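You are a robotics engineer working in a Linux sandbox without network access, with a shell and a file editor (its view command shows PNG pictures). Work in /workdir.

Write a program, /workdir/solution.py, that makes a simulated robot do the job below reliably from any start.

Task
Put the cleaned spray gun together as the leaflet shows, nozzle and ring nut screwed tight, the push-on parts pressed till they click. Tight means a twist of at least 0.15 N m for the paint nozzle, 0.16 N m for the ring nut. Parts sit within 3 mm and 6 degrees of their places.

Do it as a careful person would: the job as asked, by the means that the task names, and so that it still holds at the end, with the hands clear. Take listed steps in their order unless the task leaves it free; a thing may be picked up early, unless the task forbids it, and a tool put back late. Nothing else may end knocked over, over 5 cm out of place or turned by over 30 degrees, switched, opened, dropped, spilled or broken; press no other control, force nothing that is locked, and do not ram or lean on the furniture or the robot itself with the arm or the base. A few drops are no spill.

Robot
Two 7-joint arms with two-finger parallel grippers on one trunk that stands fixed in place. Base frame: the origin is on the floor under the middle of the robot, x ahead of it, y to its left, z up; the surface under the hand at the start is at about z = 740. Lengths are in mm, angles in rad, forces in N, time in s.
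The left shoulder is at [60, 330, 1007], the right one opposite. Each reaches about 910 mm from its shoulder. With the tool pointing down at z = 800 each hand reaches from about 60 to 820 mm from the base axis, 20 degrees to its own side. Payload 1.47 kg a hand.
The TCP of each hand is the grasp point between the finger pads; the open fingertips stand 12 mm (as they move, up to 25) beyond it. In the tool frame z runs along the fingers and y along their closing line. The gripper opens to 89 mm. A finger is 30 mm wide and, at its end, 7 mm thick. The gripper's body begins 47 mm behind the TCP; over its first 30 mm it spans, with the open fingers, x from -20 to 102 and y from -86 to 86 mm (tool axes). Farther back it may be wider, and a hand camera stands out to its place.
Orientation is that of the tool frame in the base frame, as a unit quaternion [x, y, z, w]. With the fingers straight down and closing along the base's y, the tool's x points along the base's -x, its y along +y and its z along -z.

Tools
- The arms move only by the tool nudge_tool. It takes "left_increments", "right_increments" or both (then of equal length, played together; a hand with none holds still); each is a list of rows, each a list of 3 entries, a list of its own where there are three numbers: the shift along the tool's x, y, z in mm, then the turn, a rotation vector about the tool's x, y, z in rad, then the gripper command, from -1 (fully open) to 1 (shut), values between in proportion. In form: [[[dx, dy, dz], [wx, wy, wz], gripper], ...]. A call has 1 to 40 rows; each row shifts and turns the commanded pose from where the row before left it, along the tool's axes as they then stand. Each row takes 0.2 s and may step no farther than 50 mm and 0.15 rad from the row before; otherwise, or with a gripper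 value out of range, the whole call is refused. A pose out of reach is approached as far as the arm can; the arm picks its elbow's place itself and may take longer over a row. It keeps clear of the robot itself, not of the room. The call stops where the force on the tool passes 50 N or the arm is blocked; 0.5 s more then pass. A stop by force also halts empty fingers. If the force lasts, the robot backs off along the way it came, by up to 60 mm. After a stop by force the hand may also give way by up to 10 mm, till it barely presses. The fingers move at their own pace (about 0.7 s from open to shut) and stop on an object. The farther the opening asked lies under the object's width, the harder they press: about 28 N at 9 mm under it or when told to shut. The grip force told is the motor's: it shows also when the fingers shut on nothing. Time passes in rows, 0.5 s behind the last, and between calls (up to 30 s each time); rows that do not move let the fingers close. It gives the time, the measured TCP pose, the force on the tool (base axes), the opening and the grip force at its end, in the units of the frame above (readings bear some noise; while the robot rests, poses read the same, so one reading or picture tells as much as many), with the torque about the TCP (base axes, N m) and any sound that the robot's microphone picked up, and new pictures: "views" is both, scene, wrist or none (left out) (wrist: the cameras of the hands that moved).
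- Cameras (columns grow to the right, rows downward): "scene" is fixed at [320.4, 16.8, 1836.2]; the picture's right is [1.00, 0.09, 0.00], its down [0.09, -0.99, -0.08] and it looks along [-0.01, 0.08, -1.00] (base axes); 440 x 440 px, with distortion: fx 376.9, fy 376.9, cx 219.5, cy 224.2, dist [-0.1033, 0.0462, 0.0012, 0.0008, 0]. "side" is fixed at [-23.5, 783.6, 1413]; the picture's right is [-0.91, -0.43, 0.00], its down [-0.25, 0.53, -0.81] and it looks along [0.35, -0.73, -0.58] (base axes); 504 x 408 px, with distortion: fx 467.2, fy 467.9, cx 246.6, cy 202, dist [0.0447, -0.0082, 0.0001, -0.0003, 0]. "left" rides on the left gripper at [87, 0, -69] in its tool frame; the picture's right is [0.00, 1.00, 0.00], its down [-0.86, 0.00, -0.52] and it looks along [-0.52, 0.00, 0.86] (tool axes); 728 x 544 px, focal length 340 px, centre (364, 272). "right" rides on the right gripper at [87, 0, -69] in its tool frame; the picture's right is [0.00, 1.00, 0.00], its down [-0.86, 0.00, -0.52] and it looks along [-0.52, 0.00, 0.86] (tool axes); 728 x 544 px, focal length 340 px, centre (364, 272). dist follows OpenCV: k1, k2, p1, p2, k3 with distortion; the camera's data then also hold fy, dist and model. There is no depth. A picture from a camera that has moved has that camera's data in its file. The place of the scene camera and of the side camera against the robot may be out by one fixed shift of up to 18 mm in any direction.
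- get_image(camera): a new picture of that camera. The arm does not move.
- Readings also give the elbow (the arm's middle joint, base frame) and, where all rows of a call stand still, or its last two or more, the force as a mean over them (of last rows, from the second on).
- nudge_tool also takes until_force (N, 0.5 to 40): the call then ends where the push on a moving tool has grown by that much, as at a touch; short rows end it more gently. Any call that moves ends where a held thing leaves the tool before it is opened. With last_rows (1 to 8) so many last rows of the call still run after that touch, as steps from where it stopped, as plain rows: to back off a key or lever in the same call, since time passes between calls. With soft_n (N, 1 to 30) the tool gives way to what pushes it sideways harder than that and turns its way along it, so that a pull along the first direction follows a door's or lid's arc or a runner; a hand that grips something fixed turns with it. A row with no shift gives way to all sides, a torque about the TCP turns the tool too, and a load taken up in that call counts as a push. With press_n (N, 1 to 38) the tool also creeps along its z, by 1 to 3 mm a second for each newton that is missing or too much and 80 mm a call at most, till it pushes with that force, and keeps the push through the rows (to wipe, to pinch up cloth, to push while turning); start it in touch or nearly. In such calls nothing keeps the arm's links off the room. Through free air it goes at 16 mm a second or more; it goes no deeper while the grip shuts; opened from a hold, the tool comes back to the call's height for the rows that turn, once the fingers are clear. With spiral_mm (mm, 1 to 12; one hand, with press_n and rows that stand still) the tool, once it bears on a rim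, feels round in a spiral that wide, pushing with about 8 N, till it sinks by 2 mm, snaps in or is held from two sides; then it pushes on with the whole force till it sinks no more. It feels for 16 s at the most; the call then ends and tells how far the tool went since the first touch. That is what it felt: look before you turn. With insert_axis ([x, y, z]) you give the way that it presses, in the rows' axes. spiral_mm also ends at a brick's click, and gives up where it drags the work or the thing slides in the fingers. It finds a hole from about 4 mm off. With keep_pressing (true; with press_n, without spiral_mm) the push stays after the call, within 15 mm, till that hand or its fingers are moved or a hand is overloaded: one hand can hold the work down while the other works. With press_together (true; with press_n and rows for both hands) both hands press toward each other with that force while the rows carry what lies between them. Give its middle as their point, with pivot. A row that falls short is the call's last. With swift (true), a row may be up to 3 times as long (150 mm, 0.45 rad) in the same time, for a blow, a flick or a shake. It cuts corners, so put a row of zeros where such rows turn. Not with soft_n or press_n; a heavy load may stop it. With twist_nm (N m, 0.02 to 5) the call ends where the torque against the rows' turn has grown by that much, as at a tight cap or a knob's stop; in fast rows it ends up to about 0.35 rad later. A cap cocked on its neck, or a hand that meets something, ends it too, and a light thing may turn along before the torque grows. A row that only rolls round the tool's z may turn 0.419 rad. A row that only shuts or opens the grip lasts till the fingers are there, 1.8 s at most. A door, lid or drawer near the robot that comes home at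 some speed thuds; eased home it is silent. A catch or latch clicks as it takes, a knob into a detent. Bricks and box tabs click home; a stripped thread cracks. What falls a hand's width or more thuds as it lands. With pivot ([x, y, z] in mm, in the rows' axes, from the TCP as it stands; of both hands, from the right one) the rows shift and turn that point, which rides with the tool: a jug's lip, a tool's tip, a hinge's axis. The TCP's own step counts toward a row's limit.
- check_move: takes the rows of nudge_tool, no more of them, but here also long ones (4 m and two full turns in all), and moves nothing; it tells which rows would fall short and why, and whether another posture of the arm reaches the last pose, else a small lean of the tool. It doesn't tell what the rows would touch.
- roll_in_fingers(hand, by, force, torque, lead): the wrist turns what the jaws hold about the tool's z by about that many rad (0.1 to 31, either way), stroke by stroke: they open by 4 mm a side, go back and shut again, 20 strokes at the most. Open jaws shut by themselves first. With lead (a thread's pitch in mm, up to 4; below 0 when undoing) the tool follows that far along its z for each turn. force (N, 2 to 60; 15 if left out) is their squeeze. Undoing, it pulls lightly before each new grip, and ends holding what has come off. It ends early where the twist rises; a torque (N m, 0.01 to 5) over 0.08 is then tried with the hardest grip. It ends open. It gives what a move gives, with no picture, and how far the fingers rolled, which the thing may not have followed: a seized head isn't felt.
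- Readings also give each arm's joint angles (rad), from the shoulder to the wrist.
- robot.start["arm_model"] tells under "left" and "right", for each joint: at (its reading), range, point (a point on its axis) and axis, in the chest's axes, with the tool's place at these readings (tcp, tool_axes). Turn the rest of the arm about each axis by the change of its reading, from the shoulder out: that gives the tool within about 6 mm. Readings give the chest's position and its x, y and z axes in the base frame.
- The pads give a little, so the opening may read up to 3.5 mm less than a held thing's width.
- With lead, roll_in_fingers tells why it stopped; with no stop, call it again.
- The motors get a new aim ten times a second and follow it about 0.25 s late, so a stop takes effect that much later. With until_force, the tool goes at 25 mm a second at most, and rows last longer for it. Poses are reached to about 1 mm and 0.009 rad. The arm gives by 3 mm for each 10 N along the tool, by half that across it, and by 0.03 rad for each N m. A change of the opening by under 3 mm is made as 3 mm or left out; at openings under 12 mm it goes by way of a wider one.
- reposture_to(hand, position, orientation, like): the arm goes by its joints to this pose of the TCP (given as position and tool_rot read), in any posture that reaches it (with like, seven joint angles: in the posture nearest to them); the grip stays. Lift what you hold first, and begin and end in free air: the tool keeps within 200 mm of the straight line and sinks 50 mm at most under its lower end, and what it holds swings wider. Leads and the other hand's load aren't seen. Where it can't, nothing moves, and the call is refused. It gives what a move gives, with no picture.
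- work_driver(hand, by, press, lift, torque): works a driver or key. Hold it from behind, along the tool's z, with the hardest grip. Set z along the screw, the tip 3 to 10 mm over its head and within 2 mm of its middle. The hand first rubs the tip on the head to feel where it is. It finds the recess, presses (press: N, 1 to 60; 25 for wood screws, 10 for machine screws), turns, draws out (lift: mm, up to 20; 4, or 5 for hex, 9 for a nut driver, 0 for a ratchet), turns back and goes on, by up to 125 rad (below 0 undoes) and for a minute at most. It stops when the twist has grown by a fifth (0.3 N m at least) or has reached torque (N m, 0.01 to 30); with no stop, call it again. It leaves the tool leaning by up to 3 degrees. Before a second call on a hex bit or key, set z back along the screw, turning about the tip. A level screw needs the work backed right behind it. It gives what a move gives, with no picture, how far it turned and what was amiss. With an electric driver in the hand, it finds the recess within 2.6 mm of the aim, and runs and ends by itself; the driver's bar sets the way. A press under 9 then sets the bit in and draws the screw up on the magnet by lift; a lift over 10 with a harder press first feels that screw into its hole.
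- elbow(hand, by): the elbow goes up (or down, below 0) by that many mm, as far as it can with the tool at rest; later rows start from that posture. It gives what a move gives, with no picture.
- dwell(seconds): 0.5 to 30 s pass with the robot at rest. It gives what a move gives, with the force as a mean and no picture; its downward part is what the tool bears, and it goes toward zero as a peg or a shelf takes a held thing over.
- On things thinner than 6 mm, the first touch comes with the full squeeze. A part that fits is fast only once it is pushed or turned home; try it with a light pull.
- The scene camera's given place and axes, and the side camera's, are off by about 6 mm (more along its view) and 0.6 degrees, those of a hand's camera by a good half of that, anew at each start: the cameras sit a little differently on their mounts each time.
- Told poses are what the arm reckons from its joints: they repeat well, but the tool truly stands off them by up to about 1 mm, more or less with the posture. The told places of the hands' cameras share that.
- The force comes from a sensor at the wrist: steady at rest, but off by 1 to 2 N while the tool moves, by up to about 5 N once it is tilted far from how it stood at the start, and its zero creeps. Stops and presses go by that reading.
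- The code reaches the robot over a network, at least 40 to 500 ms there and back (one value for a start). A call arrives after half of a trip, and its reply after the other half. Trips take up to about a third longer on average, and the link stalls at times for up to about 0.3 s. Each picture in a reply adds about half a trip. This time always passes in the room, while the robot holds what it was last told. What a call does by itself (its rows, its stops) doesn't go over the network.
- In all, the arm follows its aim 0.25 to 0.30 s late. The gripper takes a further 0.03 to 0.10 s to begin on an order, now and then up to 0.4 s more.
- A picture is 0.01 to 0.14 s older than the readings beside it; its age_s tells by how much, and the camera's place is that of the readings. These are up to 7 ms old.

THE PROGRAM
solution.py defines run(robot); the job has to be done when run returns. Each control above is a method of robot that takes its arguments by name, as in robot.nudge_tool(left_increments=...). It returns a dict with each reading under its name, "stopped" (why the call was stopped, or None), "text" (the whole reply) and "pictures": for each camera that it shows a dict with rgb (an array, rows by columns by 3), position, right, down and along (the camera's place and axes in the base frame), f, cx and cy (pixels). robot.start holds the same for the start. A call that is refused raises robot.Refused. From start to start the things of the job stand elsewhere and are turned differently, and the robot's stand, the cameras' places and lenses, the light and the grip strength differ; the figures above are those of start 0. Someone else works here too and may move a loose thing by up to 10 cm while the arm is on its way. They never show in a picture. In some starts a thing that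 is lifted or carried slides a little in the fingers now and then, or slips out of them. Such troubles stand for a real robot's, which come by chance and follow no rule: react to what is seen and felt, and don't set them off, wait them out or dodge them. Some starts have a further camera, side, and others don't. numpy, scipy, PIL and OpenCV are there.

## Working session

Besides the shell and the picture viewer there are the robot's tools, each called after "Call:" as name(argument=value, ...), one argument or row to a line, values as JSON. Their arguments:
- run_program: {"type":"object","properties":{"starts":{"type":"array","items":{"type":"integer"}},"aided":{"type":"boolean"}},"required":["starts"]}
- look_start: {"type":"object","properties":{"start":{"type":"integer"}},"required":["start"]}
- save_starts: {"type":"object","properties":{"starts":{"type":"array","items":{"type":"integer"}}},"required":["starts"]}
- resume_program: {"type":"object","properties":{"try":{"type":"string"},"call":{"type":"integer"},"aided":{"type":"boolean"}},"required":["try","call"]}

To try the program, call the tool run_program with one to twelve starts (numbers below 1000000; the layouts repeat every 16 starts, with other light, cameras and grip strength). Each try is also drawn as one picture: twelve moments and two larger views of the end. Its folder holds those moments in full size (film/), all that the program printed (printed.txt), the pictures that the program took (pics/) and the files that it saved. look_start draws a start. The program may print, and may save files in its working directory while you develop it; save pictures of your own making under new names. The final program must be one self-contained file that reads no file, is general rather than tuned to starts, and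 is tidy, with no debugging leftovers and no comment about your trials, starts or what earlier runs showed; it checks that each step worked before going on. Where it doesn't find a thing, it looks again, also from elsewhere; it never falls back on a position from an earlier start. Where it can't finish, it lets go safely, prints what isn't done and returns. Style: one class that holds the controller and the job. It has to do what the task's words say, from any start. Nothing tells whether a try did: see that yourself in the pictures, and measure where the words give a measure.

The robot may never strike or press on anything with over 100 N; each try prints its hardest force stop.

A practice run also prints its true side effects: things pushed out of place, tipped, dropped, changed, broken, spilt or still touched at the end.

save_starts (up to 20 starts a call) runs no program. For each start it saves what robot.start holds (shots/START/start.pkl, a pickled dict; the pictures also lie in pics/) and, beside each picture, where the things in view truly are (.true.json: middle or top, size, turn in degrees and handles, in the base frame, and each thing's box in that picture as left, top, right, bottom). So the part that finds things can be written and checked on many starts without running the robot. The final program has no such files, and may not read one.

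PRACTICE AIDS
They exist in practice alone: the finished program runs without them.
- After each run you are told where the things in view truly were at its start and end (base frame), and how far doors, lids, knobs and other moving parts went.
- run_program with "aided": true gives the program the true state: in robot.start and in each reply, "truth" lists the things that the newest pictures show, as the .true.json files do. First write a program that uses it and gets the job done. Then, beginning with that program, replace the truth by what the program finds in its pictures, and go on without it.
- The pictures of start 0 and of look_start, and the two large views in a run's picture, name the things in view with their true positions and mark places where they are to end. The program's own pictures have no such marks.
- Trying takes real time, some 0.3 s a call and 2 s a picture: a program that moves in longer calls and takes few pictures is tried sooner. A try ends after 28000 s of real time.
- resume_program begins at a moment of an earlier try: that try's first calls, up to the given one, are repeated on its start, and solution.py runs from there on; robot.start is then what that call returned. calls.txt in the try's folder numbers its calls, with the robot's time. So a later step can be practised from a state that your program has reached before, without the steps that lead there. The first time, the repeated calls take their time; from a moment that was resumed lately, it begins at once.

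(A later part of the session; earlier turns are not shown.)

```bash
cd /workdir && ls -la . src tmp | head -120 && wc -l src/*.py && cat src/a_geometry.py src/b_models.py
```

```text
.:
total 116
drwxr-xr-x  9 agent agent  4096 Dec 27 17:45 .
drwxr-xr-x 22 root  root   4096 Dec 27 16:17 ..
drwxr-xr-x  2 agent agent  4096 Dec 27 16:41 __pycache__
-rw-r--r--  1 agent agent  4922 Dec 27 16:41 base.py
-rw-r--r--  1 agent agent   339 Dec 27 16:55 build.py
-rw-r--r--  1 agent agent  1555 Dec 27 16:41 dev0.py
-rw-r--r--  1 agent agent  2654 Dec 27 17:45 devbase.py
-rwxr-xr-x  1 agent agent   154 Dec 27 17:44 lg
-rw-r--r--  1 agent agent  2534 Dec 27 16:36 lib.py
drwxr-xr-x  2 agent agent  4096 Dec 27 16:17 pics
drwxr-xr-x 21 agent agent  4096 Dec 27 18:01 runs
drwxr-xr-x 18 agent agent  4096 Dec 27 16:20 shots
-rw-r--r--  1 agent agent 50537 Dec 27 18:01 solution.py
drwxr-xr-x  2 agent agent  4096 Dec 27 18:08 src
drwxr-xr-x  3 agent agent  4096 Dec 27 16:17 start0
drwxr-xr-x  2 agent agent  4096 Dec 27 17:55 tmp

src:
total 88
drwxr-xr-x 2 agent agent  4096 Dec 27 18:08 .
drwxr-xr-x 9 agent agent  4096 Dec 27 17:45 ..
-rw-r--r-- 1 agent agent 11872 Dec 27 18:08 a_geometry.py
-rw-r--r-- 1 agent agent  6905 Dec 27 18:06 b_models.py
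-rw-r--r-- 1 agent agent  9127 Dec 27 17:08 c_vision.py
-rw-r--r-- 1 agent agent  3526 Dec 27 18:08 d_grasps.py
-rw-r--r-- 1 agent agent  6662 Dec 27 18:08 e_controller.py
-rw-r--r-- 1 agent agent  2052 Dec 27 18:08 f_bench.py
-rw-r--r-- 1 agent agent  7814 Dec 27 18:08 h_planning.py
-rw-r--r-- 1 agent agent 14701 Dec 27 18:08 i_handling.py
-rw-r--r-- 1 agent agent  3152 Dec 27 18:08 j_job.py
-rw-r--r-- 1 agent agent    50 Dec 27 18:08 z_run.py

tmp:
total 14648
drwxr-xr-x 2 agent agent    4096 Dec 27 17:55 .
drwxr-xr-x 9 agent agent    4096 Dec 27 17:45 ..
-rw-r--r-- 1 agent agent 2123932 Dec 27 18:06 a.png
-rw-r--r-- 1 agent agent 1733990 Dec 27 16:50 b.png
-rw-r--r-- 1 agent agent    1432 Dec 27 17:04 bundle.py
-rw-r--r-- 1 agent agent    1522 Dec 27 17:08 common.py
-rw-r--r-- 1 agent agent     781 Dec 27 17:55 crop.py
-rw-r--r-- 1 agent agent    1074 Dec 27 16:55 d1.py
-rw-r--r-- 1 agent agent    2456 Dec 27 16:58 d2.py
-rw-r--r-- 1 agent agent     893 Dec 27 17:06 d3.py
-rw-r--r-- 1 agent agent    2566 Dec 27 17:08 d4.py
-rw-r--r-- 1 agent agent    1200 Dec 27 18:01 d5.py
-rw-r--r-- 1 agent agent    1660 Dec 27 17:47 dlib.py
-rw-r--r-- 1 agent agent    1867 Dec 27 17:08 dtruth.py
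-rw-r--r-- 1 agent agent     743 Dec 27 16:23 grid.py
-rw-r--r-- 1 agent agent    1586 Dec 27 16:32 gunfit.py
-rw-r--r-- 1 agent agent     846 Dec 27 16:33 gunfit2.py
-rw-r--r-- 1 agent agent    2748 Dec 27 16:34 gunfit3.py
-rw-r--r-- 1 agent agent    1450 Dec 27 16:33 gunp.pkl
-rw-r--r-- 1 agent agent   11945 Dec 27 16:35 gunp3.pkl
-rw-r--r-- 1 agent agent    1023 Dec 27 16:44 handview.py
-rw-r--r-- 1 agent agent   40327 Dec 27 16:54 layouts.pkl
-rw-r--r-- 1 agent agent    1218 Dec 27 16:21 mont.py
-rw-r--r-- 1 agent agent     681 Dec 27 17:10 offline.py
-rw-r--r-- 1 agent agent     996 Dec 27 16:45 ortho.py
-rw-r--r-- 1 agent agent     731 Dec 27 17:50 ov.py
-rw-r--r-- 1 agent agent    1004 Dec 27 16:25 parts.py
-rw-r--r-- 1 agent agent 2616512 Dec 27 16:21 scene0.png
-rw-r--r-- 1 agent agent 2741367 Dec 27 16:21 scene1.png
-rw-r--r-- 1 agent agent 2612202 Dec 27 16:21 scene2.png
-rw-r--r-- 1 agent agent 2950406 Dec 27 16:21 scene3.png
-rw-r--r-- 1 agent agent     897 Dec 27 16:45 sideview.py
-rw-r--r-- 1 agent agent     974 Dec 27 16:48 t1.py
-rw-r--r-- 1 agent agent     279 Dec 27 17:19 t10.py
-rw-r--r-- 1 agent agent    1149 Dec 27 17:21 t11.py
-rw-r--r-- 1 agent agent    1123 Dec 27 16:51 t2.py
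-rw-r--r-- 1 agent agent    1325 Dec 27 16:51 t3.py
-rw-r--r-- 1 agent agent    1509 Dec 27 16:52 t4.py
-rw-r--r-- 1 agent agent    1619 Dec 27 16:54 t5.py
-rw-r--r-- 1 agent agent     576 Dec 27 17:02 t6.py
-rw-r--r-- 1 agent agent    3565 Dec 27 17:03 t7.py
-rw-r--r-- 1 agent agent    1235 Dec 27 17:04 t8.py
-rw-r--r-- 1 agent agent     825 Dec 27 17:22 t9.py
-rw-r--r-- 1 agent agent    8374 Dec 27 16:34 v0.py
  282 src/a_geometry.py
  115 src/b_models.py
  173 src/c_vision.py
   75 src/d_grasps.py
  146 src/e_controller.py
   36 src/f_bench.py
  144 src/h_planning.py
  269 src/i_handling.py
   80 src/j_job.py
    4 src/z_run.py
 1324 total
import heapq
from functools import lru_cache
from itertools import islice
from typing import NamedTuple

import cv2
import numpy as np
from scipy.optimize import least_squares
from scipy.spatial.transform import Rotation

inv = np.linalg.inv
norm = np.linalg.norm
radians = np.radians
UP = np.array([0.0, 0.0, 1.0])
HANDS = ("left", "right")
OPEN = 88.8
HOVER = 60.0        # how far short of a grasp the hand stops to look
RETREAT = 45.0      # how far it draws back from a part
HIGH = 970.0        # a height of the TCP at which it clears the gun
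LOOKING = 0.54      # the lean at which its camera looks straight down
ATTEMPTS = 10


# ---------------------------------------------------------------- poses

def frame(position=(0, 0, 0), turn=(0, 0, 0)):
    """A 4 x 4 pose from a position and a rotation vector."""
    pose = np.eye(4)
    pose[:3, :3] = Rotation.from_rotvec(np.array(turn, float)).as_matrix()
    pose[:3, 3] = position
    return pose


def apply(pose, points):
    return np.asarray(points, float) @ pose[:3, :3].T + pose[:3, 3]


def turn_of(pose):
    return Rotation.from_matrix(pose[:3, :3]).as_rotvec()


def shifted(pose, by):
    return frame(by) @ pose


def backed(tool, by):
    return tool @ frame((0, 0, -by))


def raised(pose, height):
    return shifted(pose, max(height - pose[2, 3], 0) * UP)


def wrap(angle, period=2 * np.pi):
    return (angle + period / 2) % period - period / 2


def angle_between(a, b):
    return np.arctan2(norm(np.cross(a, b)), np.dot(a, b))


def swing(a, b):
    """The shortest rotation vector that takes direction a to direction b."""
    axis = np.cross(a, b)
    if norm(axis) < 1e-9:
        return np.array([angle_between(a, b), 0.0, 0.0])
    return axis / norm(axis) * angle_between(a, b)


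def onto(pose, goal):
    """The smallest motion that puts a pose's origin and z axis on those of the goal."""
    return frame(goal[:3, 3], swing(pose[:3, 2], goal[:3, 2])) @ frame(-pose[:3, 3])


def pointing_down(position, azimuth, lean=0.0):
    """A tool pose with the camera on the side of the azimuth; a positive lean raises the camera."""
    return frame(position, (0, 0, azimuth)) @ frame(turn=(np.pi, 0, 0)) @ frame(turn=(0, lean, 0))


def lean_and_azimuth(tool):
    lean = swing(-UP, tool[:3, 2])
    side = (frame(turn=-lean) @ tool)[:3, 0]
    return lean, np.arctan2(side[1], side[0])


# ---------------------------------------------------------------- solids
# A shape is a list of solids, each (kind, pose, figures).

def turned(*profile, at=np.eye(4)):
    """A solid of revolution; its (radius, height) corners run out along the foot and up the outside."""
    return "turned", at, np.array(profile, float)


def block(low, high, at=np.eye(4)):
    return "block", at, np.sort(np.array([low, high], float), 0)


def rod(radius, low, high, at=np.eye(4)):
    return turned((0, low), (radius, low), (radius, high), (0, high), at=at)


def placed(shape, pose):
    return [(kind, pose @ at, figures) for kind, at, figures in shape]


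def turned_edges(profile, eye, step):
    """Corner circles and side contours: points, tangents, outward offsets and whether they bound the view."""
    runs = np.roll(profile, -1, 0) - profile
    normals = np.stack([runs[:, 1], -runs[:, 0]], 1) / norm(runs, axis=1)[:, None]
    for (r, z), run, normal, before in zip(profile, runs, normals, np.roll(normals, 1, 0)):
        if r > 0:
            a = np.linspace(0, 2 * np.pi, int(2 * np.pi * r / step) + 4, endpoint=False)
            radial = np.stack([np.cos(a), np.sin(a), 0 * a], 1)
            points = r * radial + z * UP
            faces = [n[0] * radial + n[1] * UP for n in (normal, before)]
            facing = [((eye - points) * face).sum(1) for face in faces]
            yield points, np.cross(UP, radial), faces[0] + faces[1], facing[0] * facing[1] < 0
        count = int(norm(run) / step)
        if run[1] > 0 and count:
            grazing = (r - normal[1] * (eye[2] - z) / normal[0]) / max(norm(eye[:2]), 1e-6)
            for side in (-1, 1) if abs(grazing) < 1 else ():
                a = np.arctan2(eye[1], eye[0]) + side * np.arccos(grazing)
                plane = np.array([[np.cos(a), np.sin(a), 0], UP])
                along = (np.arange(count)[:, None] + 0.5) / count
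                yield (((r, z) + along * run) @ plane, np.tile(run @ plane / norm(run), (count, 1)),
                       np.tile(normal @ plane, (count, 1)), np.ones(count, bool))


def block_edges(corners, eye, step):
    axes = np.eye(3)
    for i, j, k in ((0, 1, 2), (1, 2, 0), (2, 0, 1)):
        count = int(np.ptp(corners[:, i]) / step)
        for a, b in ((0, 0), (0, 1), (1, 0), (1, 1)):
            points = np.outer(np.linspace(*corners[:, i], count + 2)[1:-1], axes[i])
            points += corners[a, j] * axes[j] + corners[b, k] * axes[k]
            faces = (2 * a - 1) * axes[j], (2 * b - 1) * axes[k]
            yield (points, np.tile(axes[i], (count, 1)), np.tile(faces[0] + faces[1], (count, 1)),
                   ((eye - points) @ faces[0]) * ((eye - points) @ faces[1]) < 0)


def hidden(shape, points, eye):
    """Which of the points the shape hides from the eye."""
    hit = np.zeros(len(points), bool)
    for kind, at, figures in shape:
        start = (points - at[:3, 3]) @ at[:3, :3]
        ray = (eye - points) @ at[:3, :3]
        with np.errstate(all="ignore"):
            if kind == "block":
                t = (figures[:, None] - start) / ray
                enter, leave = t.min(0).max(1), t.max(0).min(1)
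                hit |= (leave > np.maximum(enter, 0)) & (enter < 1)
                continue
            a, b, c = [(p[:, :2] * q[:, :2]).sum(1) for p, q in ((ray, ray), (ray, start), (start, start))]
            for (r0, z0), (r1, z1) in zip(figures, np.roll(figures, -1, 0)):
                if z0 == z1:
                    t = (z0 - start[:, 2]) / ray[:, 2]
                    radius = np.sqrt(a * t * t + 2 * b * t + c)
                    hit |= (t > 0) & (t < 1) & ((radius - r0) * (radius - r1) < 0)
                elif r0 or r1:
                    slope = (r1 - r0) / (z1 - z0)
                    u, v = r0 + slope * (start[:, 2] - z0), slope * ray[:, 2]
                    root = np.sqrt((b - u * v) ** 2 - (a - v * v) * (c - u * u))
                    for t in (u * v - b + np.array([-root, root])) / (a - v * v):
                        z = start[:, 2] + t * ray[:, 2]
                        hit |= (t > 0) & (t < 1) & ((z - z0) * (z - z1) < 0)
    return hit


def edges(shape, eye, step):
    """The shape's edges as seen from the eye: points, tangents and whether they are contours."""
    found = []
    for kind, at, figures in shape:
        local_eye = (eye - at[:3, 3]) @ at[:3, :3]
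        for points, tangents, outward, contour in (turned_edges if kind == "turned" else block_edges)(
                figures, local_eye, step):
            found.append((apply(at, points), tangents @ at[:3, :3].T, outward @ at[:3, :3].T, contour))
    points, tangents, outward, contour = map(np.concatenate, zip(*found))
    seen = ~hidden(shape, points + 0.1 * outward, eye)
    return points[seen], tangents[seen], contour[seen]


def bounds(kind, figures):
    if kind == "block":
        return figures
    radius = figures[:, 0].max()
    return np.array([[-radius, -radius, figures[:, 1].min()], [radius, radius, figures[:, 1].max()]])


def packed(shape):
    """A shape as arrays for quick distances: axes, middles, half sizes, roundness and half extents."""
    limits = np.array([bounds(kind, figures) for kind, _, figures in shape])
    poses = np.array([at for _, at, _ in shape])
    axes, halves = poses[:, :3, :3], (limits[:, 1] - limits[:, 0]) / 2
    return (axes, np.einsum("nij,nj->ni", axes, limits.mean(1)) + poses[:, :3, 3], halves,
            [kind == "turned" for kind, _, _ in shape], np.einsum("nij,nj->ni", abs(axes), halves))


def distances(solids, points, limit):
    """How near each point comes to packed solids, up to a limit; turned ones count as full cylinders."""
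    axes, middles, halves, rounded, extents = solids
    points = np.ascontiguousarray(points.T)
    low, high = points.min(1) - limit, points.max(1) + limit
    nearest = np.full(points.shape[1], float(limit))
    for i in np.flatnonzero(((middles + extents > low) & (middles - extents < high)).all(1)):
        gaps = abs(axes[i].T @ (points - middles[i][:, None]))
        if rounded[i]:
            gaps[1] = np.sqrt(gaps[0] ** 2 + gaps[1] ** 2)
        gaps = (gaps - halves[i][:, None])[int(rounded[i]):]
        nearest = np.minimum(nearest, np.sqrt((np.maximum(gaps, 0) ** 2).sum(0)) + np.minimum(gaps.max(0), 0))
    return nearest


def hull(shape):
    """The shape with each turned solid as a stack of full cylinders."""
    solids = []
    for kind, at, figures in shape:
        if kind == "block":
            solids.append((kind, at, figures))
        else:
            solids += [rod(max(r0, r1), z0, z1, at) for (r0, z0), (r1, z1) in zip(figures, figures[1:]) if z1 > z0]
    return solids


def surface(shape, step):
    """Points all over the shape's outside."""
    found = []
    for kind, at, figures in shape:
        low, high = bounds(kind, figures)
        axes = [np.linspace(a, b, int(np.ceil((b - a) / step)) + 1) for a, b in zip(low, high)]
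        points = np.stack(np.meshgrid(*axes), -1).reshape(-1, 3)
        points = points[((points == low) | (points == high)).any(1)]
        if kind == "turned":
            points[:, :2] *= (high[0] / np.maximum(norm(points[:, :2], axis=1), high[0]))[:, None]
        found.append(apply(at, points))
    return np.vstack(found)


# ---------------------------------------------------------------- the hand

def fingertip(width):
    """How far the fingertips stand beyond the TCP; they swing on links of 55 mm."""
    return np.sqrt(55.0 ** 2 - (width / 2 - 8.9) ** 2) - 30.0


def fingers(width, margin=0.0):
    """Pads, their backs and the links, in the tool frame."""
    tip, pad = fingertip(width), width / 2
    blocks = [((-15, pad, tip - 46), (15, pad + 8, tip)), ((-12, pad, tip - 46), (12, pad + 15, tip - 8)),
              ((-16, pad - 6, -50), (16, pad + 24, tip - 40)), ((-8, pad, -80), (8, 0.75 * pad + 56, tip - 58))]
    return [block(np.subtract(low, margin), np.add(high, margin), frame(turn=(0, 0, side)))
            for low, high in blocks for side in (0, np.pi)]


MOUNT = frame((86.75, 0, -69.45), (0, -0.5435, 0)) @ frame(turn=(0, 0, np.pi / 2))
HAND = [block((-23, -54, -75), (38, 54, -47)), block((-38, -52, -175), (40, 52, -75)),
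        block((-58, -18, -124), (-30, 18, -79)), block((40, -6, -128), (90, 6, -92)),
        block((-14, -14, -28), (14, 14, 0), frame((87, 0, -69), (0, -0.543, 0))),
        rod(58, -250, -165), rod(125, -300, -195)]


@lru_cache(None)
def hand_points(width):
    """Points on the fingers, their links, the gripper's body and the wrist, each with a margin for its coarseness."""
    return ((surface(fingers(width)[:4], 6), 0), (surface(fingers(width)[4:], 8), 1),
            (surface(HAND[:5], 11), 2), (surface(HAND[5:], 30), 5))


def clearance(solids, tools, width, limit=8.0):
    """How near the hand comes to packed solids at any of the poses, up to a limit."""
    for tool in tools:
        for points, margin in hand_points(round(width)):
            limit = min(limit, distances(solids, apply(tool, points), limit + margin).min() - margin)
            if limit < 0:
                return limit
    return limit


def fingertip_edges(width):
    """Points along the edges of the finger ends, dense enough for the smallest posts."""
    tip = fingertip(width)
    rim = [(x, tip) for x in np.linspace(-15, 15, 16)] + [(x, tip - z) for x in (-15, 15) for z in range(2, 16, 2)]
    return np.array([(x, side * (width / 2 + y), z) for x, z in rim for y in (0, 4, 8) for side in (-1, 1)])


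# ---------------------------------------------------------------- the gun, its bench and its parts
# Gun frame: on the table under the barrel, z up the barrel, y from the grip to the filter housing.

TABLE_HEIGHT = 740.0
CUP_AXIS = frame((0, 0, 100), (np.pi / 2, 0, 0))
GUN = [
    turned((0, 24), (20.6, 24), (20.6, 125), (11, 125), (11, 134.4), (10.4, 135), (7.6, 135), (7.6, 106), (0, 106)),
    turned((0, 47), (17, 47), (17, 75), (14.6, 75), (14.6, 84.2), (13.1, 84.2), (13.1, 48), (0, 48),
           at=frame((0, 60, 0))),
    turned((0, 52.5), (11.9, 52.5), (11.9, 69.8), (4, 69.8), (4, 78.8), (3.1, 79.7), (0, 79.7), at=frame((-56, 0, 0))),
    turned((0, 18), (11, 18), (11, 61.8), (29, 61.8), (32, 65), (32, 71.9), (19.9, 71.9), (19.9, 84), (6.5, 84),
           (5.3, 82.8), (5.3, 70), (0, 70), at=CUP_AXIS),
] + [rod(3.4, 15, 15.5, frame((x, y, 0))) for x in (-33, 33) for y in (-138, 88)]
GUN_REST = [block((-45, -150, 0), (45, 100, 15)), block((-50, -8, 50), (-19, 8, 68)), block((-10, 19, 36), (10, 46, 56)),
            block((-14, -135, 22), (14, -19, 62)), block((-9, -95, 62), (9, -19, 72))]
MATS = [block((-185, 110, 0), (120, 320, 6)), block((-180, -335, 0), (95, -205, 6))]
HOLDERS = [block((-165, 190, 0), (-135, 220, 33)), rod(4, 0, 24, frame((-150, 140, 0))),
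           rod(13.5, 0, 15, frame((-150, 280, 0))), block((13, -286.3, 0), (83, -268.3, 26))] + [
    block((x + side * inner, y - half, 0), (x + side * inner + side * 4, y + half, top))
    for x, places, inner, half, top in ((-60, (-235, -305), 5.8, 4, 23), (-144, (-263, -280), 11.4, 2, 24.5))
    for y in places for side in (-1, 1)]
NEIGHBOURS = [block((-180, 455, 0), (85, 545, 8)), block((-3, 462, 0), (73, 538, 75)),
              block((-96, 469, 0), (-34, 531, 37)), block((-164, 481, 0), (-126, 519, 31)),
              block((-190, 595, 0), (90, 900, 20)), block((-190, 685, 0), (90, 900, 200)),
              block((0, 490, 0), (100, 950, 330), frame((140, 0, 0), (0, radians(36), 0))),
              block((200, 490, 0), (350, 950, 100))]
TABLE = [block((-232, -400, -50), (450, 950, 0))]


class Part(NamedTuple):
    """A part stands on z = 0 of its own frame, with the end that goes on first at the bottom."""
    shape: list
    seat: np.ndarray    # its pose in the gun frame
    lead: float         # how far over the seat it is clear of the gun,
    guided: float       # and how far over it it may be let go
    width: float        # the diameter that is gripped,
    zone: tuple         # and the heights between which it has it
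    ledge: tuple        # the height that the fingers must stay over, and how far to each side of the axis
    short: float = 0.0  # how far over the seat the fingers meet the gun


PARTS = {
    "fan knob": Part(
        [turned((4.3, 0), (11.9, 0), (11.9, 14.3), (9.6, 16.8), (0, 16.8), (0, 11), (4.3, 11))],
        frame((-56, 0, 70)), lead=10, guided=4, width=23.7, zone=(1, 14), ledge=(2, 4)),
    "air filter": Part(
        [turned((0, 0.3), (11.8, 0.3), (11.8, 3), (11.8, 38.4), (11.8, 41.2), (0, 41.2))],
        frame((0, 60, 50)), lead=35, guided=20, width=23.6, zone=(1, 41), ledge=(29, 10), short=6.5),
    "filter cover": Part(
        [turned((15.3, 0), (18.95, 0), (18.95, 18.65), (17, 20.7), (0, 20.7), (0, 18), (15.3, 18))],
        frame((0, 60, 76)), lead=16, guided=4, width=37.9, zone=(1, 18), ledge=(3, 4)),
    "valve spring": Part(
        [turned((4.7, 0), (6.05, 0), (6.05, 35.6), (4.7, 35.6))],
        frame((0, 0, 105)), lead=30, guided=18, width=12.6, zone=(0, 36), ledge=(24, 10), short=7.5),
    "valve stem": Part(
        [turned((0, 0), (2.5, 0), (3.45, 1), (3.45, 24.2), (6.5, 24.2), (6.5, 32.7), (2.4, 32.7), (2.4, 49), (0, 51))],
        frame((0, 0, 117)), lead=24, guided=10, width=12.8, zone=(24, 33), ledge=(24, 2)),
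    "nozzle seal": Part(
        [turned((11.55, 0.9), (12.25, 0.2), (15.25, 0.2), (15.95, 0.9), (15.95, 3.05), (15.25, 3.75), (12.25, 3.75),
                (11.55, 3.05))],
        frame((0, 0, 125)), lead=44, guided=7, width=31, zone=(0.5, 3.5), ledge=(-3, 14), short=4.5),
    "paint nozzle": Part(
        [turned((11.7, 0), (14.9, 0), (14.9, 13.6), (10.5, 24.3), (5, 30.3), (5, 40.3), (2.9, 42.2), (0, 42.2), (0, 9),
                (11.7, 9))],
        frame((0, 0, 129)), lead=40, guided=4.7, width=29.4, zone=(0.5, 13.5), ledge=(-5, 14), short=3),
    "air baffle": Part(
        [turned((16.9, 0), (20.35, 0), (20.35, 11.8), (16.9, 11.8))],
        frame((0, 0, 125)), lead=46, guided=2, width=40.9, zone=(0.5, 11.5), ledge=(1.5, 5)),
    "air cap": Part(
        [turned((16, 0), (20.4, 0), (20.4, 3.9), (17.6, 3.9), (17.6, 29.9), (6, 29.9), (6, 26), (16, 26)),
         block((9.4, -3.75, 29.9), (16.2, 3.75, 41.4)), block((-16.2, -3.75, 29.9), (-9.4, 3.75, 41.4))],
        frame((0, 0, 137), (0, 0, np.pi / 2)), lead=34, guided=2.5, width=35.3, zone=(5, 29), ledge=(10, 11)),
    "ring nut": Part(
        [turned((22, 0), (26.65, 0), (26.65, 28.5), (18.35, 28.5), (18.35, 25), (22, 25))],
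        frame((0, 0, 116.5)), lead=63, guided=8, width=53.4, zone=(1, 25), ledge=(6, 4), short=6),
    "cup gasket": Part(
        [turned((20.8, 0.4), (28.95, 0.4), (28.95, 4.6), (20.8, 4.6))],
        CUP_AXIS @ frame((0, 0, 72)), lead=12, guided=8, width=57.9, zone=(0.5, 4.5), ledge=(-4.5, 14), short=5.5),
    "suction tube": Part(
        [turned((3, 0.4), (5.05, 0.4), (5.05, 13.1), (5.05, 16.8), (5.05, 99.6), (3, 99.6))],
        CUP_AXIS @ frame((0, 0, 72)), lead=12, guided=5, width=10.1, zone=(28, 58), ledge=(25, 30)),
    "tube strainer": Part(
        [turned((6.5, 0), (9.5, 0), (10.5, 1), (10.5, 12.5), (10.5, 24.1), (6.5, 28.1), (0, 28.1), (0, 12), (5.5, 12),
                (5.5, 1))],
        CUP_AXIS @ frame((0, 0, 160)), lead=12, guided=4, width=21, zone=(1, 24), ledge=(-20, 4)),
}
PUSH_ON = ("fan knob", "filter cover", "suction tube", "tube strainer")
PITCH = {"paint nozzle": 1.0, "ring nut": 2.0}
TIGHT = 0.22
# Rubber rings go oval in a grip: the opening that just holds each, and the one at which the fingers bear on its face.
RUBBER = {"nozzle seal": (29.3, 25.0), "cup gasket": (56.0, 46.0)}
REVERSIBLE = ("air filter", "valve spring", "nozzle seal", "air baffle", "cup gasket")


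def length_of(name):
    return max(bounds(kind, figures)[1, 2] for kind, _, figures in PARTS[name].shape)


def middle_of(name, pose):
    return apply(pose, length_of(name) / 2 * UP)


def reversed_pose(name, pose):
    return pose @ frame(length_of(name) * UP, (np.pi, 0, 0))


@lru_cache(None)
def rims(name):
    """Points round the part's corner circles: where it can touch the floor."""
    a = np.linspace(0, 2 * np.pi, 24, endpoint=False)
    return np.vstack([surface([solid], 20) if solid[0] == "block" else
                      np.vstack([np.stack([r * np.cos(a), r * np.sin(a), z + 0 * a], 1) for r, z in solid[2]])
                      for solid in PARTS[name].shape])
```

```bash
cd /workdir && cat src/c_vision.py src/d_grasps.py
```

```text
# ---------------------------------------------------------------- pictures
# A view is a dict: the picture, the camera's pose, and what may hide things in it.

def told_pose(picture):
    axes = np.array([picture["right"], picture["down"], picture["along"]]).T
    return frame(picture["position"], Rotation.from_matrix(axes).as_rotvec())


def make_view(picture, offset, correction, width):
    rgb = np.asarray(picture["rgb"], np.float32)
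    soft = cv2.GaussianBlur(rgb, (0, 0), 1.0)
    gx, gy = cv2.Sobel(soft, -1, 1, 0) / 8, cv2.Sobel(soft, -1, 0, 1) / 8
    power = (gx * gx + gy * gy).sum(2)
    floor = 1.5 + 2 * np.sqrt(np.median(power))
    lines = np.dstack([(gx * gx - gy * gy).sum(2), 2 * (gx * gy).sum(2)]) / (np.sqrt(power)[..., None] + floor) ** 2
    told = shifted(told_pose(picture), offset)
    tool = told @ inv(MOUNT)
    return dict(rgb=cv2.GaussianBlur(rgb, (0, 0), 0.6), lines=lines.astype(np.float32), floor=floor,
                told=told, pose=told @ correction, tool=tool, fingers=placed(fingers(width, 0.7), tool),
                f=picture["f"], centre=np.array([picture["cx"], picture["cy"]]) - 0.5)


def project(view, points):
    """Pixels and depths of points."""
    local = (points - view["pose"][:3, 3]) @ view["pose"][:3, :3]
    return local[..., :2] / np.maximum(local[..., 2:], 1.0) * view["f"] + view["centre"], local[..., 2]


def sample(image, pixels):
    flat = pixels.reshape(-1, pixels.shape[-2], 2).astype(np.float32)
    values = cv2.remap(image, flat[..., 0], flat[..., 1], cv2.INTER_LINEAR, borderMode=cv2.BORDER_CONSTANT)
    return values.reshape(pixels.shape[:-1] + image.shape[2:])


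def in_sight(view, points, cover=(), border=5):
    pixels, depth = project(view, points)
    size = np.array(view["rgb"].shape[1::-1])
    inside = (pixels > border).all(1) & (pixels < size - border).all(1) & (depth > 20)
    inside[inside] = ~hidden(view["fingers"] + list(cover), points[inside], view["pose"][:3, 3])
    return inside


def outline(view, shape, cover=(), spacing=2.5):
    """The visible edges of a placed shape: points, pixels, normals in the picture and weights."""
    eye = view["pose"][:3, 3]
    points, tangents, contour = edges(shape, eye, spacing * norm(shape[0][1][:3, 3] - eye) / view["f"])
    keep = in_sight(view, points, cover)
    points, tangents, contour = points[keep], tangents[keep], contour[keep]
    pixels, depth = project(view, points)
    along = (project(view, points + 0.1 * tangents)[0] - pixels) * (10 * depth / view["f"])[:, None]
    length = np.maximum(norm(along, axis=1), 1e-9)
    normals = np.stack([along[:, 1], -along[:, 0]], 1) / length[:, None]
    return points, pixels, normals, np.minimum(length, 1) * np.where(contour, 1.0, 0.4)


def agreement(view, pixels, normals, weights):
    """How well the picture's edges run along the given ones, from -1 to 1."""
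    wanted = np.stack([normals[:, 0] ** 2 - normals[:, 1] ** 2, 2 * normals[:, 0] * normals[:, 1]], 1)
    return (sample(view["lines"], pixels) * wanted).sum(-1) @ weights / (weights.sum() + 2)


def best_shift(view, pixels, normals, weights, reach):
    """The shift of an outline, in pixels, that suits the picture best, and the agreement there."""
    steps = np.arange(-reach, reach + 1, 1.0 if reach < 12 else 1.5)
    shifts = np.stack(np.meshgrid(steps, steps), -1).reshape(-1, 2)
    scores = agreement(view, pixels + shifts[:, None], normals, weights)
    return shifts[scores.argmax()], scores.max()


def nearest_edges(view, pixels, normals, reach):
    """For each outline pixel, the offset of the picture's edge along its normal and how clear that edge is."""
    offsets = np.arange(-reach - 1, reach + 1.01, 0.25)
    across = pixels[:, None] + offsets[:, None] * normals[:, None]
    along = normals[:, None, ::-1] * (1, -1)
    colours = sum(sample(view["rgb"], across + k * along) for k in (-1, 0, 1)) / 3
    slope = norm(colours[:, 6:] - colours[:, :-6], axis=2)
    before, here, after, offsets = slope[:, :-2], slope[:, 1:-1], slope[:, 2:], offsets[4:-4]
    merit = ((here > before) & (here >= after)) * np.sqrt(here) * np.exp(-0.5 * (offsets / (0.6 * reach)) ** 2)
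    best = np.arange(len(pixels)), merit.argmax(1)
    bend = np.minimum(before[best] - 2 * here[best] + after[best], -1e-6)
    offset = offsets[best[1]] + 0.25 * np.clip(0.5 * (before[best] - after[best]) / bend, -1, 1)
    return offset, np.clip(here[best] / view["floor"] / 5 - 0.25, 0, 1) * (merit[best] > 0)


def fit(shape, pose, views, leeway, cover=(), reaches=(4, 3, 2, 1.5, 1.5), axes=np.eye(3), expected=None):
    """Move a shape's pose till its edges lie on those in the views.

    leeway: how far, along and about the axes, the pose may plausibly lie from the expected one (mm, rad).
    """
    expected = pose if expected is None else expected
    middle = np.mean([apply(at, bounds(kind, figures).mean(0)) for kind, at, figures in shape[:1]], 0)
    stiffness = 1 / np.array(leeway, float) ** 2
    for reach in reaches:
        centre = apply(pose, middle)
        rows, misses, weights = [], [], []
        for view in views:
            points, pixels, normals, weight = outline(view, placed(shape, pose), cover)
            if len(points) < 8:
                continue
            offset, clearness = nearest_edges(view, pixels, normals, reach)
            camera = view["pose"][:3, :3]
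            depth = project(view, points)[1][:, None]
            pull = (view["f"] * normals @ camera[:, :2].T
                    - np.outer(((pixels - view["centre"]) * normals).sum(1), camera[:, 2])) / depth
            rows.append(np.hstack([pull @ axes, np.cross(points - centre, pull) @ axes]))
            misses.append(offset)
            weights.append(weight * clearness)
        if not rows:
            break
        rows, misses, weights = np.vstack(rows), np.concatenate(misses), np.concatenate(weights)
        gone = np.concatenate([(centre - apply(expected, middle)) @ axes, turn_of(pose @ inv(expected)) @ axes])
        change = np.zeros(6)
        for _ in range(5):
            trust = weights / (1 + ((misses - rows @ change) / (0.3 * reach)) ** 2) / (0.5 + 0.5 * reach)
            change = np.linalg.solve(rows.T @ (rows * trust[:, None]) + np.diag(stiffness),
                                     rows.T @ (trust * misses) - stiffness * gone)
        pose = frame(centre + axes @ change[:3], axes @ change[3:]) @ shifted(pose, -centre)
    return pose


def support(shape, pose, views, cover=()):
    """The agreement of a placed shape with the views, and how much outline that rests on."""
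    total = amount = 0.0
    for view in views:
        _, pixels, normals, weights = outline(view, placed(shape, pose), cover)
        if len(pixels):
            total += agreement(view, pixels, normals, weights) * weights.sum()
            amount += weights.sum()
    return total / max(amount, 1e-9), amount


def slide(shape, pose, view, reach, plane=UP, cover=()):
    """Slide a shape, square to a direction, to where its outline suits the view best."""
    points, pixels, normals, weights = outline(view, placed(shape, pose), cover, 4.0)
    if len(points) < 6:
        return pose, -1.0
    shift, score = best_shift(view, pixels, normals, weights, reach)
    centre, eye = points.mean(0), view["pose"][:3, 3]
    ray = view["pose"][:3, :3] @ np.append((project(view, centre)[0] + shift - view["centre"]) / view["f"], 1)
    return shifted(pose, eye + ray * ((centre - eye) @ plane) / (ray @ plane) - centre), score


def onto_level(view, pixels, height):
    """Where the rays through the pixels meet a level plane."""
    rays = np.concatenate([(pixels - view["centre"]) / view["f"], np.ones(np.shape(pixels)[:-1] + (1,))], -1)
    rays, eye = rays @ view["pose"][:3, :3].T, view["pose"][:3, 3]
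    return eye + rays * (height - eye[2]) / np.minimum(rays[..., 2:], -1e-3)


def teal_spots(view):
    """The places on the table under the two largest patches of the gun's colour."""
    red, green, blue = view["rgb"].transpose(2, 0, 1)
    teal = ((green > 1.4 * red + 8) & (blue > 1.3 * red + 8) & (green > 0.75 * blue)).astype(np.uint8)
    _, _, stats, centres = cv2.connectedComponentsWithStats(cv2.dilate(teal, np.ones((5, 5), np.uint8)))
    largest = 1 + np.argsort(-stats[1:, cv2.CC_STAT_AREA])[:2]
    return onto_level(view, centres[largest], TABLE_HEIGHT + 70) - 70 * UP


def hand_eye(sightings, gun):
    """The camera's correction and the gun's pose that best explain (told camera, gun as seen) pairs."""
    middle = frame((0, 0, 110))

    def misses(x):
        errors = [inv(gun @ frame(x[6:9], x[9:]) @ middle) @ told @ frame(x[:3], x[3:6]) @ seen @ middle
                  for told, seen in sightings]
        return np.concatenate([np.append(error[:3, 3], 120 * turn_of(error)) for error in errors]
                              + [0.05 * x[:3], 20 * x[3:6]])

    x = least_squares(misses, np.zeros(12), loss="soft_l1", f_scale=0.3, x_scale=([1] * 3 + [0.01] * 3) * 2).x
    found = gun @ frame(x[6:9], x[9:]) @ middle
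    return frame(x[:3], x[3:6]), frame(found[:3, 3], turn_of(found) * UP) @ inv(middle)


# ---------------------------------------------------------------- ways to hold a part

@lru_cache(None)
def holds(name, slant):
    """Poses of a part in the tool frame, its axis slanted towards the camera, firmest first.

    Gives the poses, their firmness (1 is full) and whether the fingers stay over the part's ledge.
    """
    part = PARTS[name]
    sin, cos = np.sin(radians(slant)), np.cos(radians(slant))
    middle = np.mean(part.zone)
    along = np.linspace(*part.zone, 25) - middle
    length = part.zone[1] - part.zone[0]
    across, depth = [grid.reshape(-1, 1) for grid in np.meshgrid(np.arange(-18.0, 19), np.arange(-12, 16.1, 0.5))]
    inside = np.clip(np.minimum(15 - abs(across + along * sin), depth + along * cos - 0.5), 0, 3) / 3
    firmness = np.minimum(inside.mean(1) * length / min(length, 9), 1)
    offside = abs(((across + along * sin) * inside).sum(1)) / np.maximum(inside.sum(1), 1e-9)
    merit = firmness + 0.1 * inside.mean(1) - 0.002 * offside - 0.0005 * depth[:, 0]
    x, z = np.array([(x, 0) for x in range(-15, 16)] + [(x, z) for x in (-15, 15) for z in range(1, 60)]).T
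    heights, sideways = middle + (x - across) * sin + (z - depth) * cos, (x - across) * cos - (z - depth) * sin
    over = ((heights >= part.ledge[0]) | (abs(sideways) > part.ledge[1])).all(1)
    order = [i for i in np.argsort(-merit) if firmness[i] > 0.2]
    poses = np.tile(frame(turn=(0, -radians(slant), 0)) @ frame((0, 0, middle), (np.pi, 0, 0)), (len(order), 1, 1))
    poses[:, 0, 3] += across[order, 0]
    poses[:, 2, 3] += fingertip(part.width) - depth[order, 0]
    return poses, firmness[order], over[order]


def firmest_hold(name, pose, slant, floor, direct):
    """Which of the holds is the firmest that keeps the fingers off the floor and, if direct, off the gun."""
    part = PARTS[name]
    poses, _, over = holds(name, slant)
    allowed = np.flatnonzero(over | (not direct))
    tips = np.vstack([fingertip_edges(part.width), fingertip_edges(part.width + 10)])
    tools = pose @ inv(poses[allowed])
    while len(allowed):
        gaps = distances(floor, apply(tools[0], tips), 2)
        if gaps.min() > 1.2:
            return allowed[0]
        still = distances(floor, apply(tools[0], tips[gaps.argmin()]) + tools[:, :3, 3] - tools[0, :3, 3], 2) > 1.2
        still[0] = False
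        allowed, tools = allowed[still], tools[still]
    return None


def spun(pose, step=15):
    """The pose turned about its own axis in steps, beginning with its y level."""
    level = np.cross(UP, pose[:3, 2]) if abs(pose[2, 2]) < 0.995 else np.array([0.0, 1.0, 0.0])
    first = np.arctan2(-level @ pose[:3, 0], level @ pose[:3, 1])
    return [pose @ frame(turn=(0, 0, first + spin)) for spin in radians(np.arange(0, 360, step))]


def lean_of(tool):
    return np.degrees(angle_between(tool[:3, 2], -UP))


def crowding(room):
    """The cost of passing this near to things."""
    return max(8 - room, 0) ** 2 / 6 if room > 1 else np.inf


def cheapest(options, true_cost):
    """Yield (cost, option) in order of true cost, which is worked out late and is never under the guessed one."""
    queue = [(guess, index, False, option) for index, (guess, option) in enumerate(options)]
    heapq.heapify(queue)
    while queue:
        cost, index, known, option = heapq.heappop(queue)
        if known:
            yield cost, option
            continue
        extra, option = true_cost(option)
        if extra < np.inf:
            heapq.heappush(queue, (cost + extra, index, True, option))
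```

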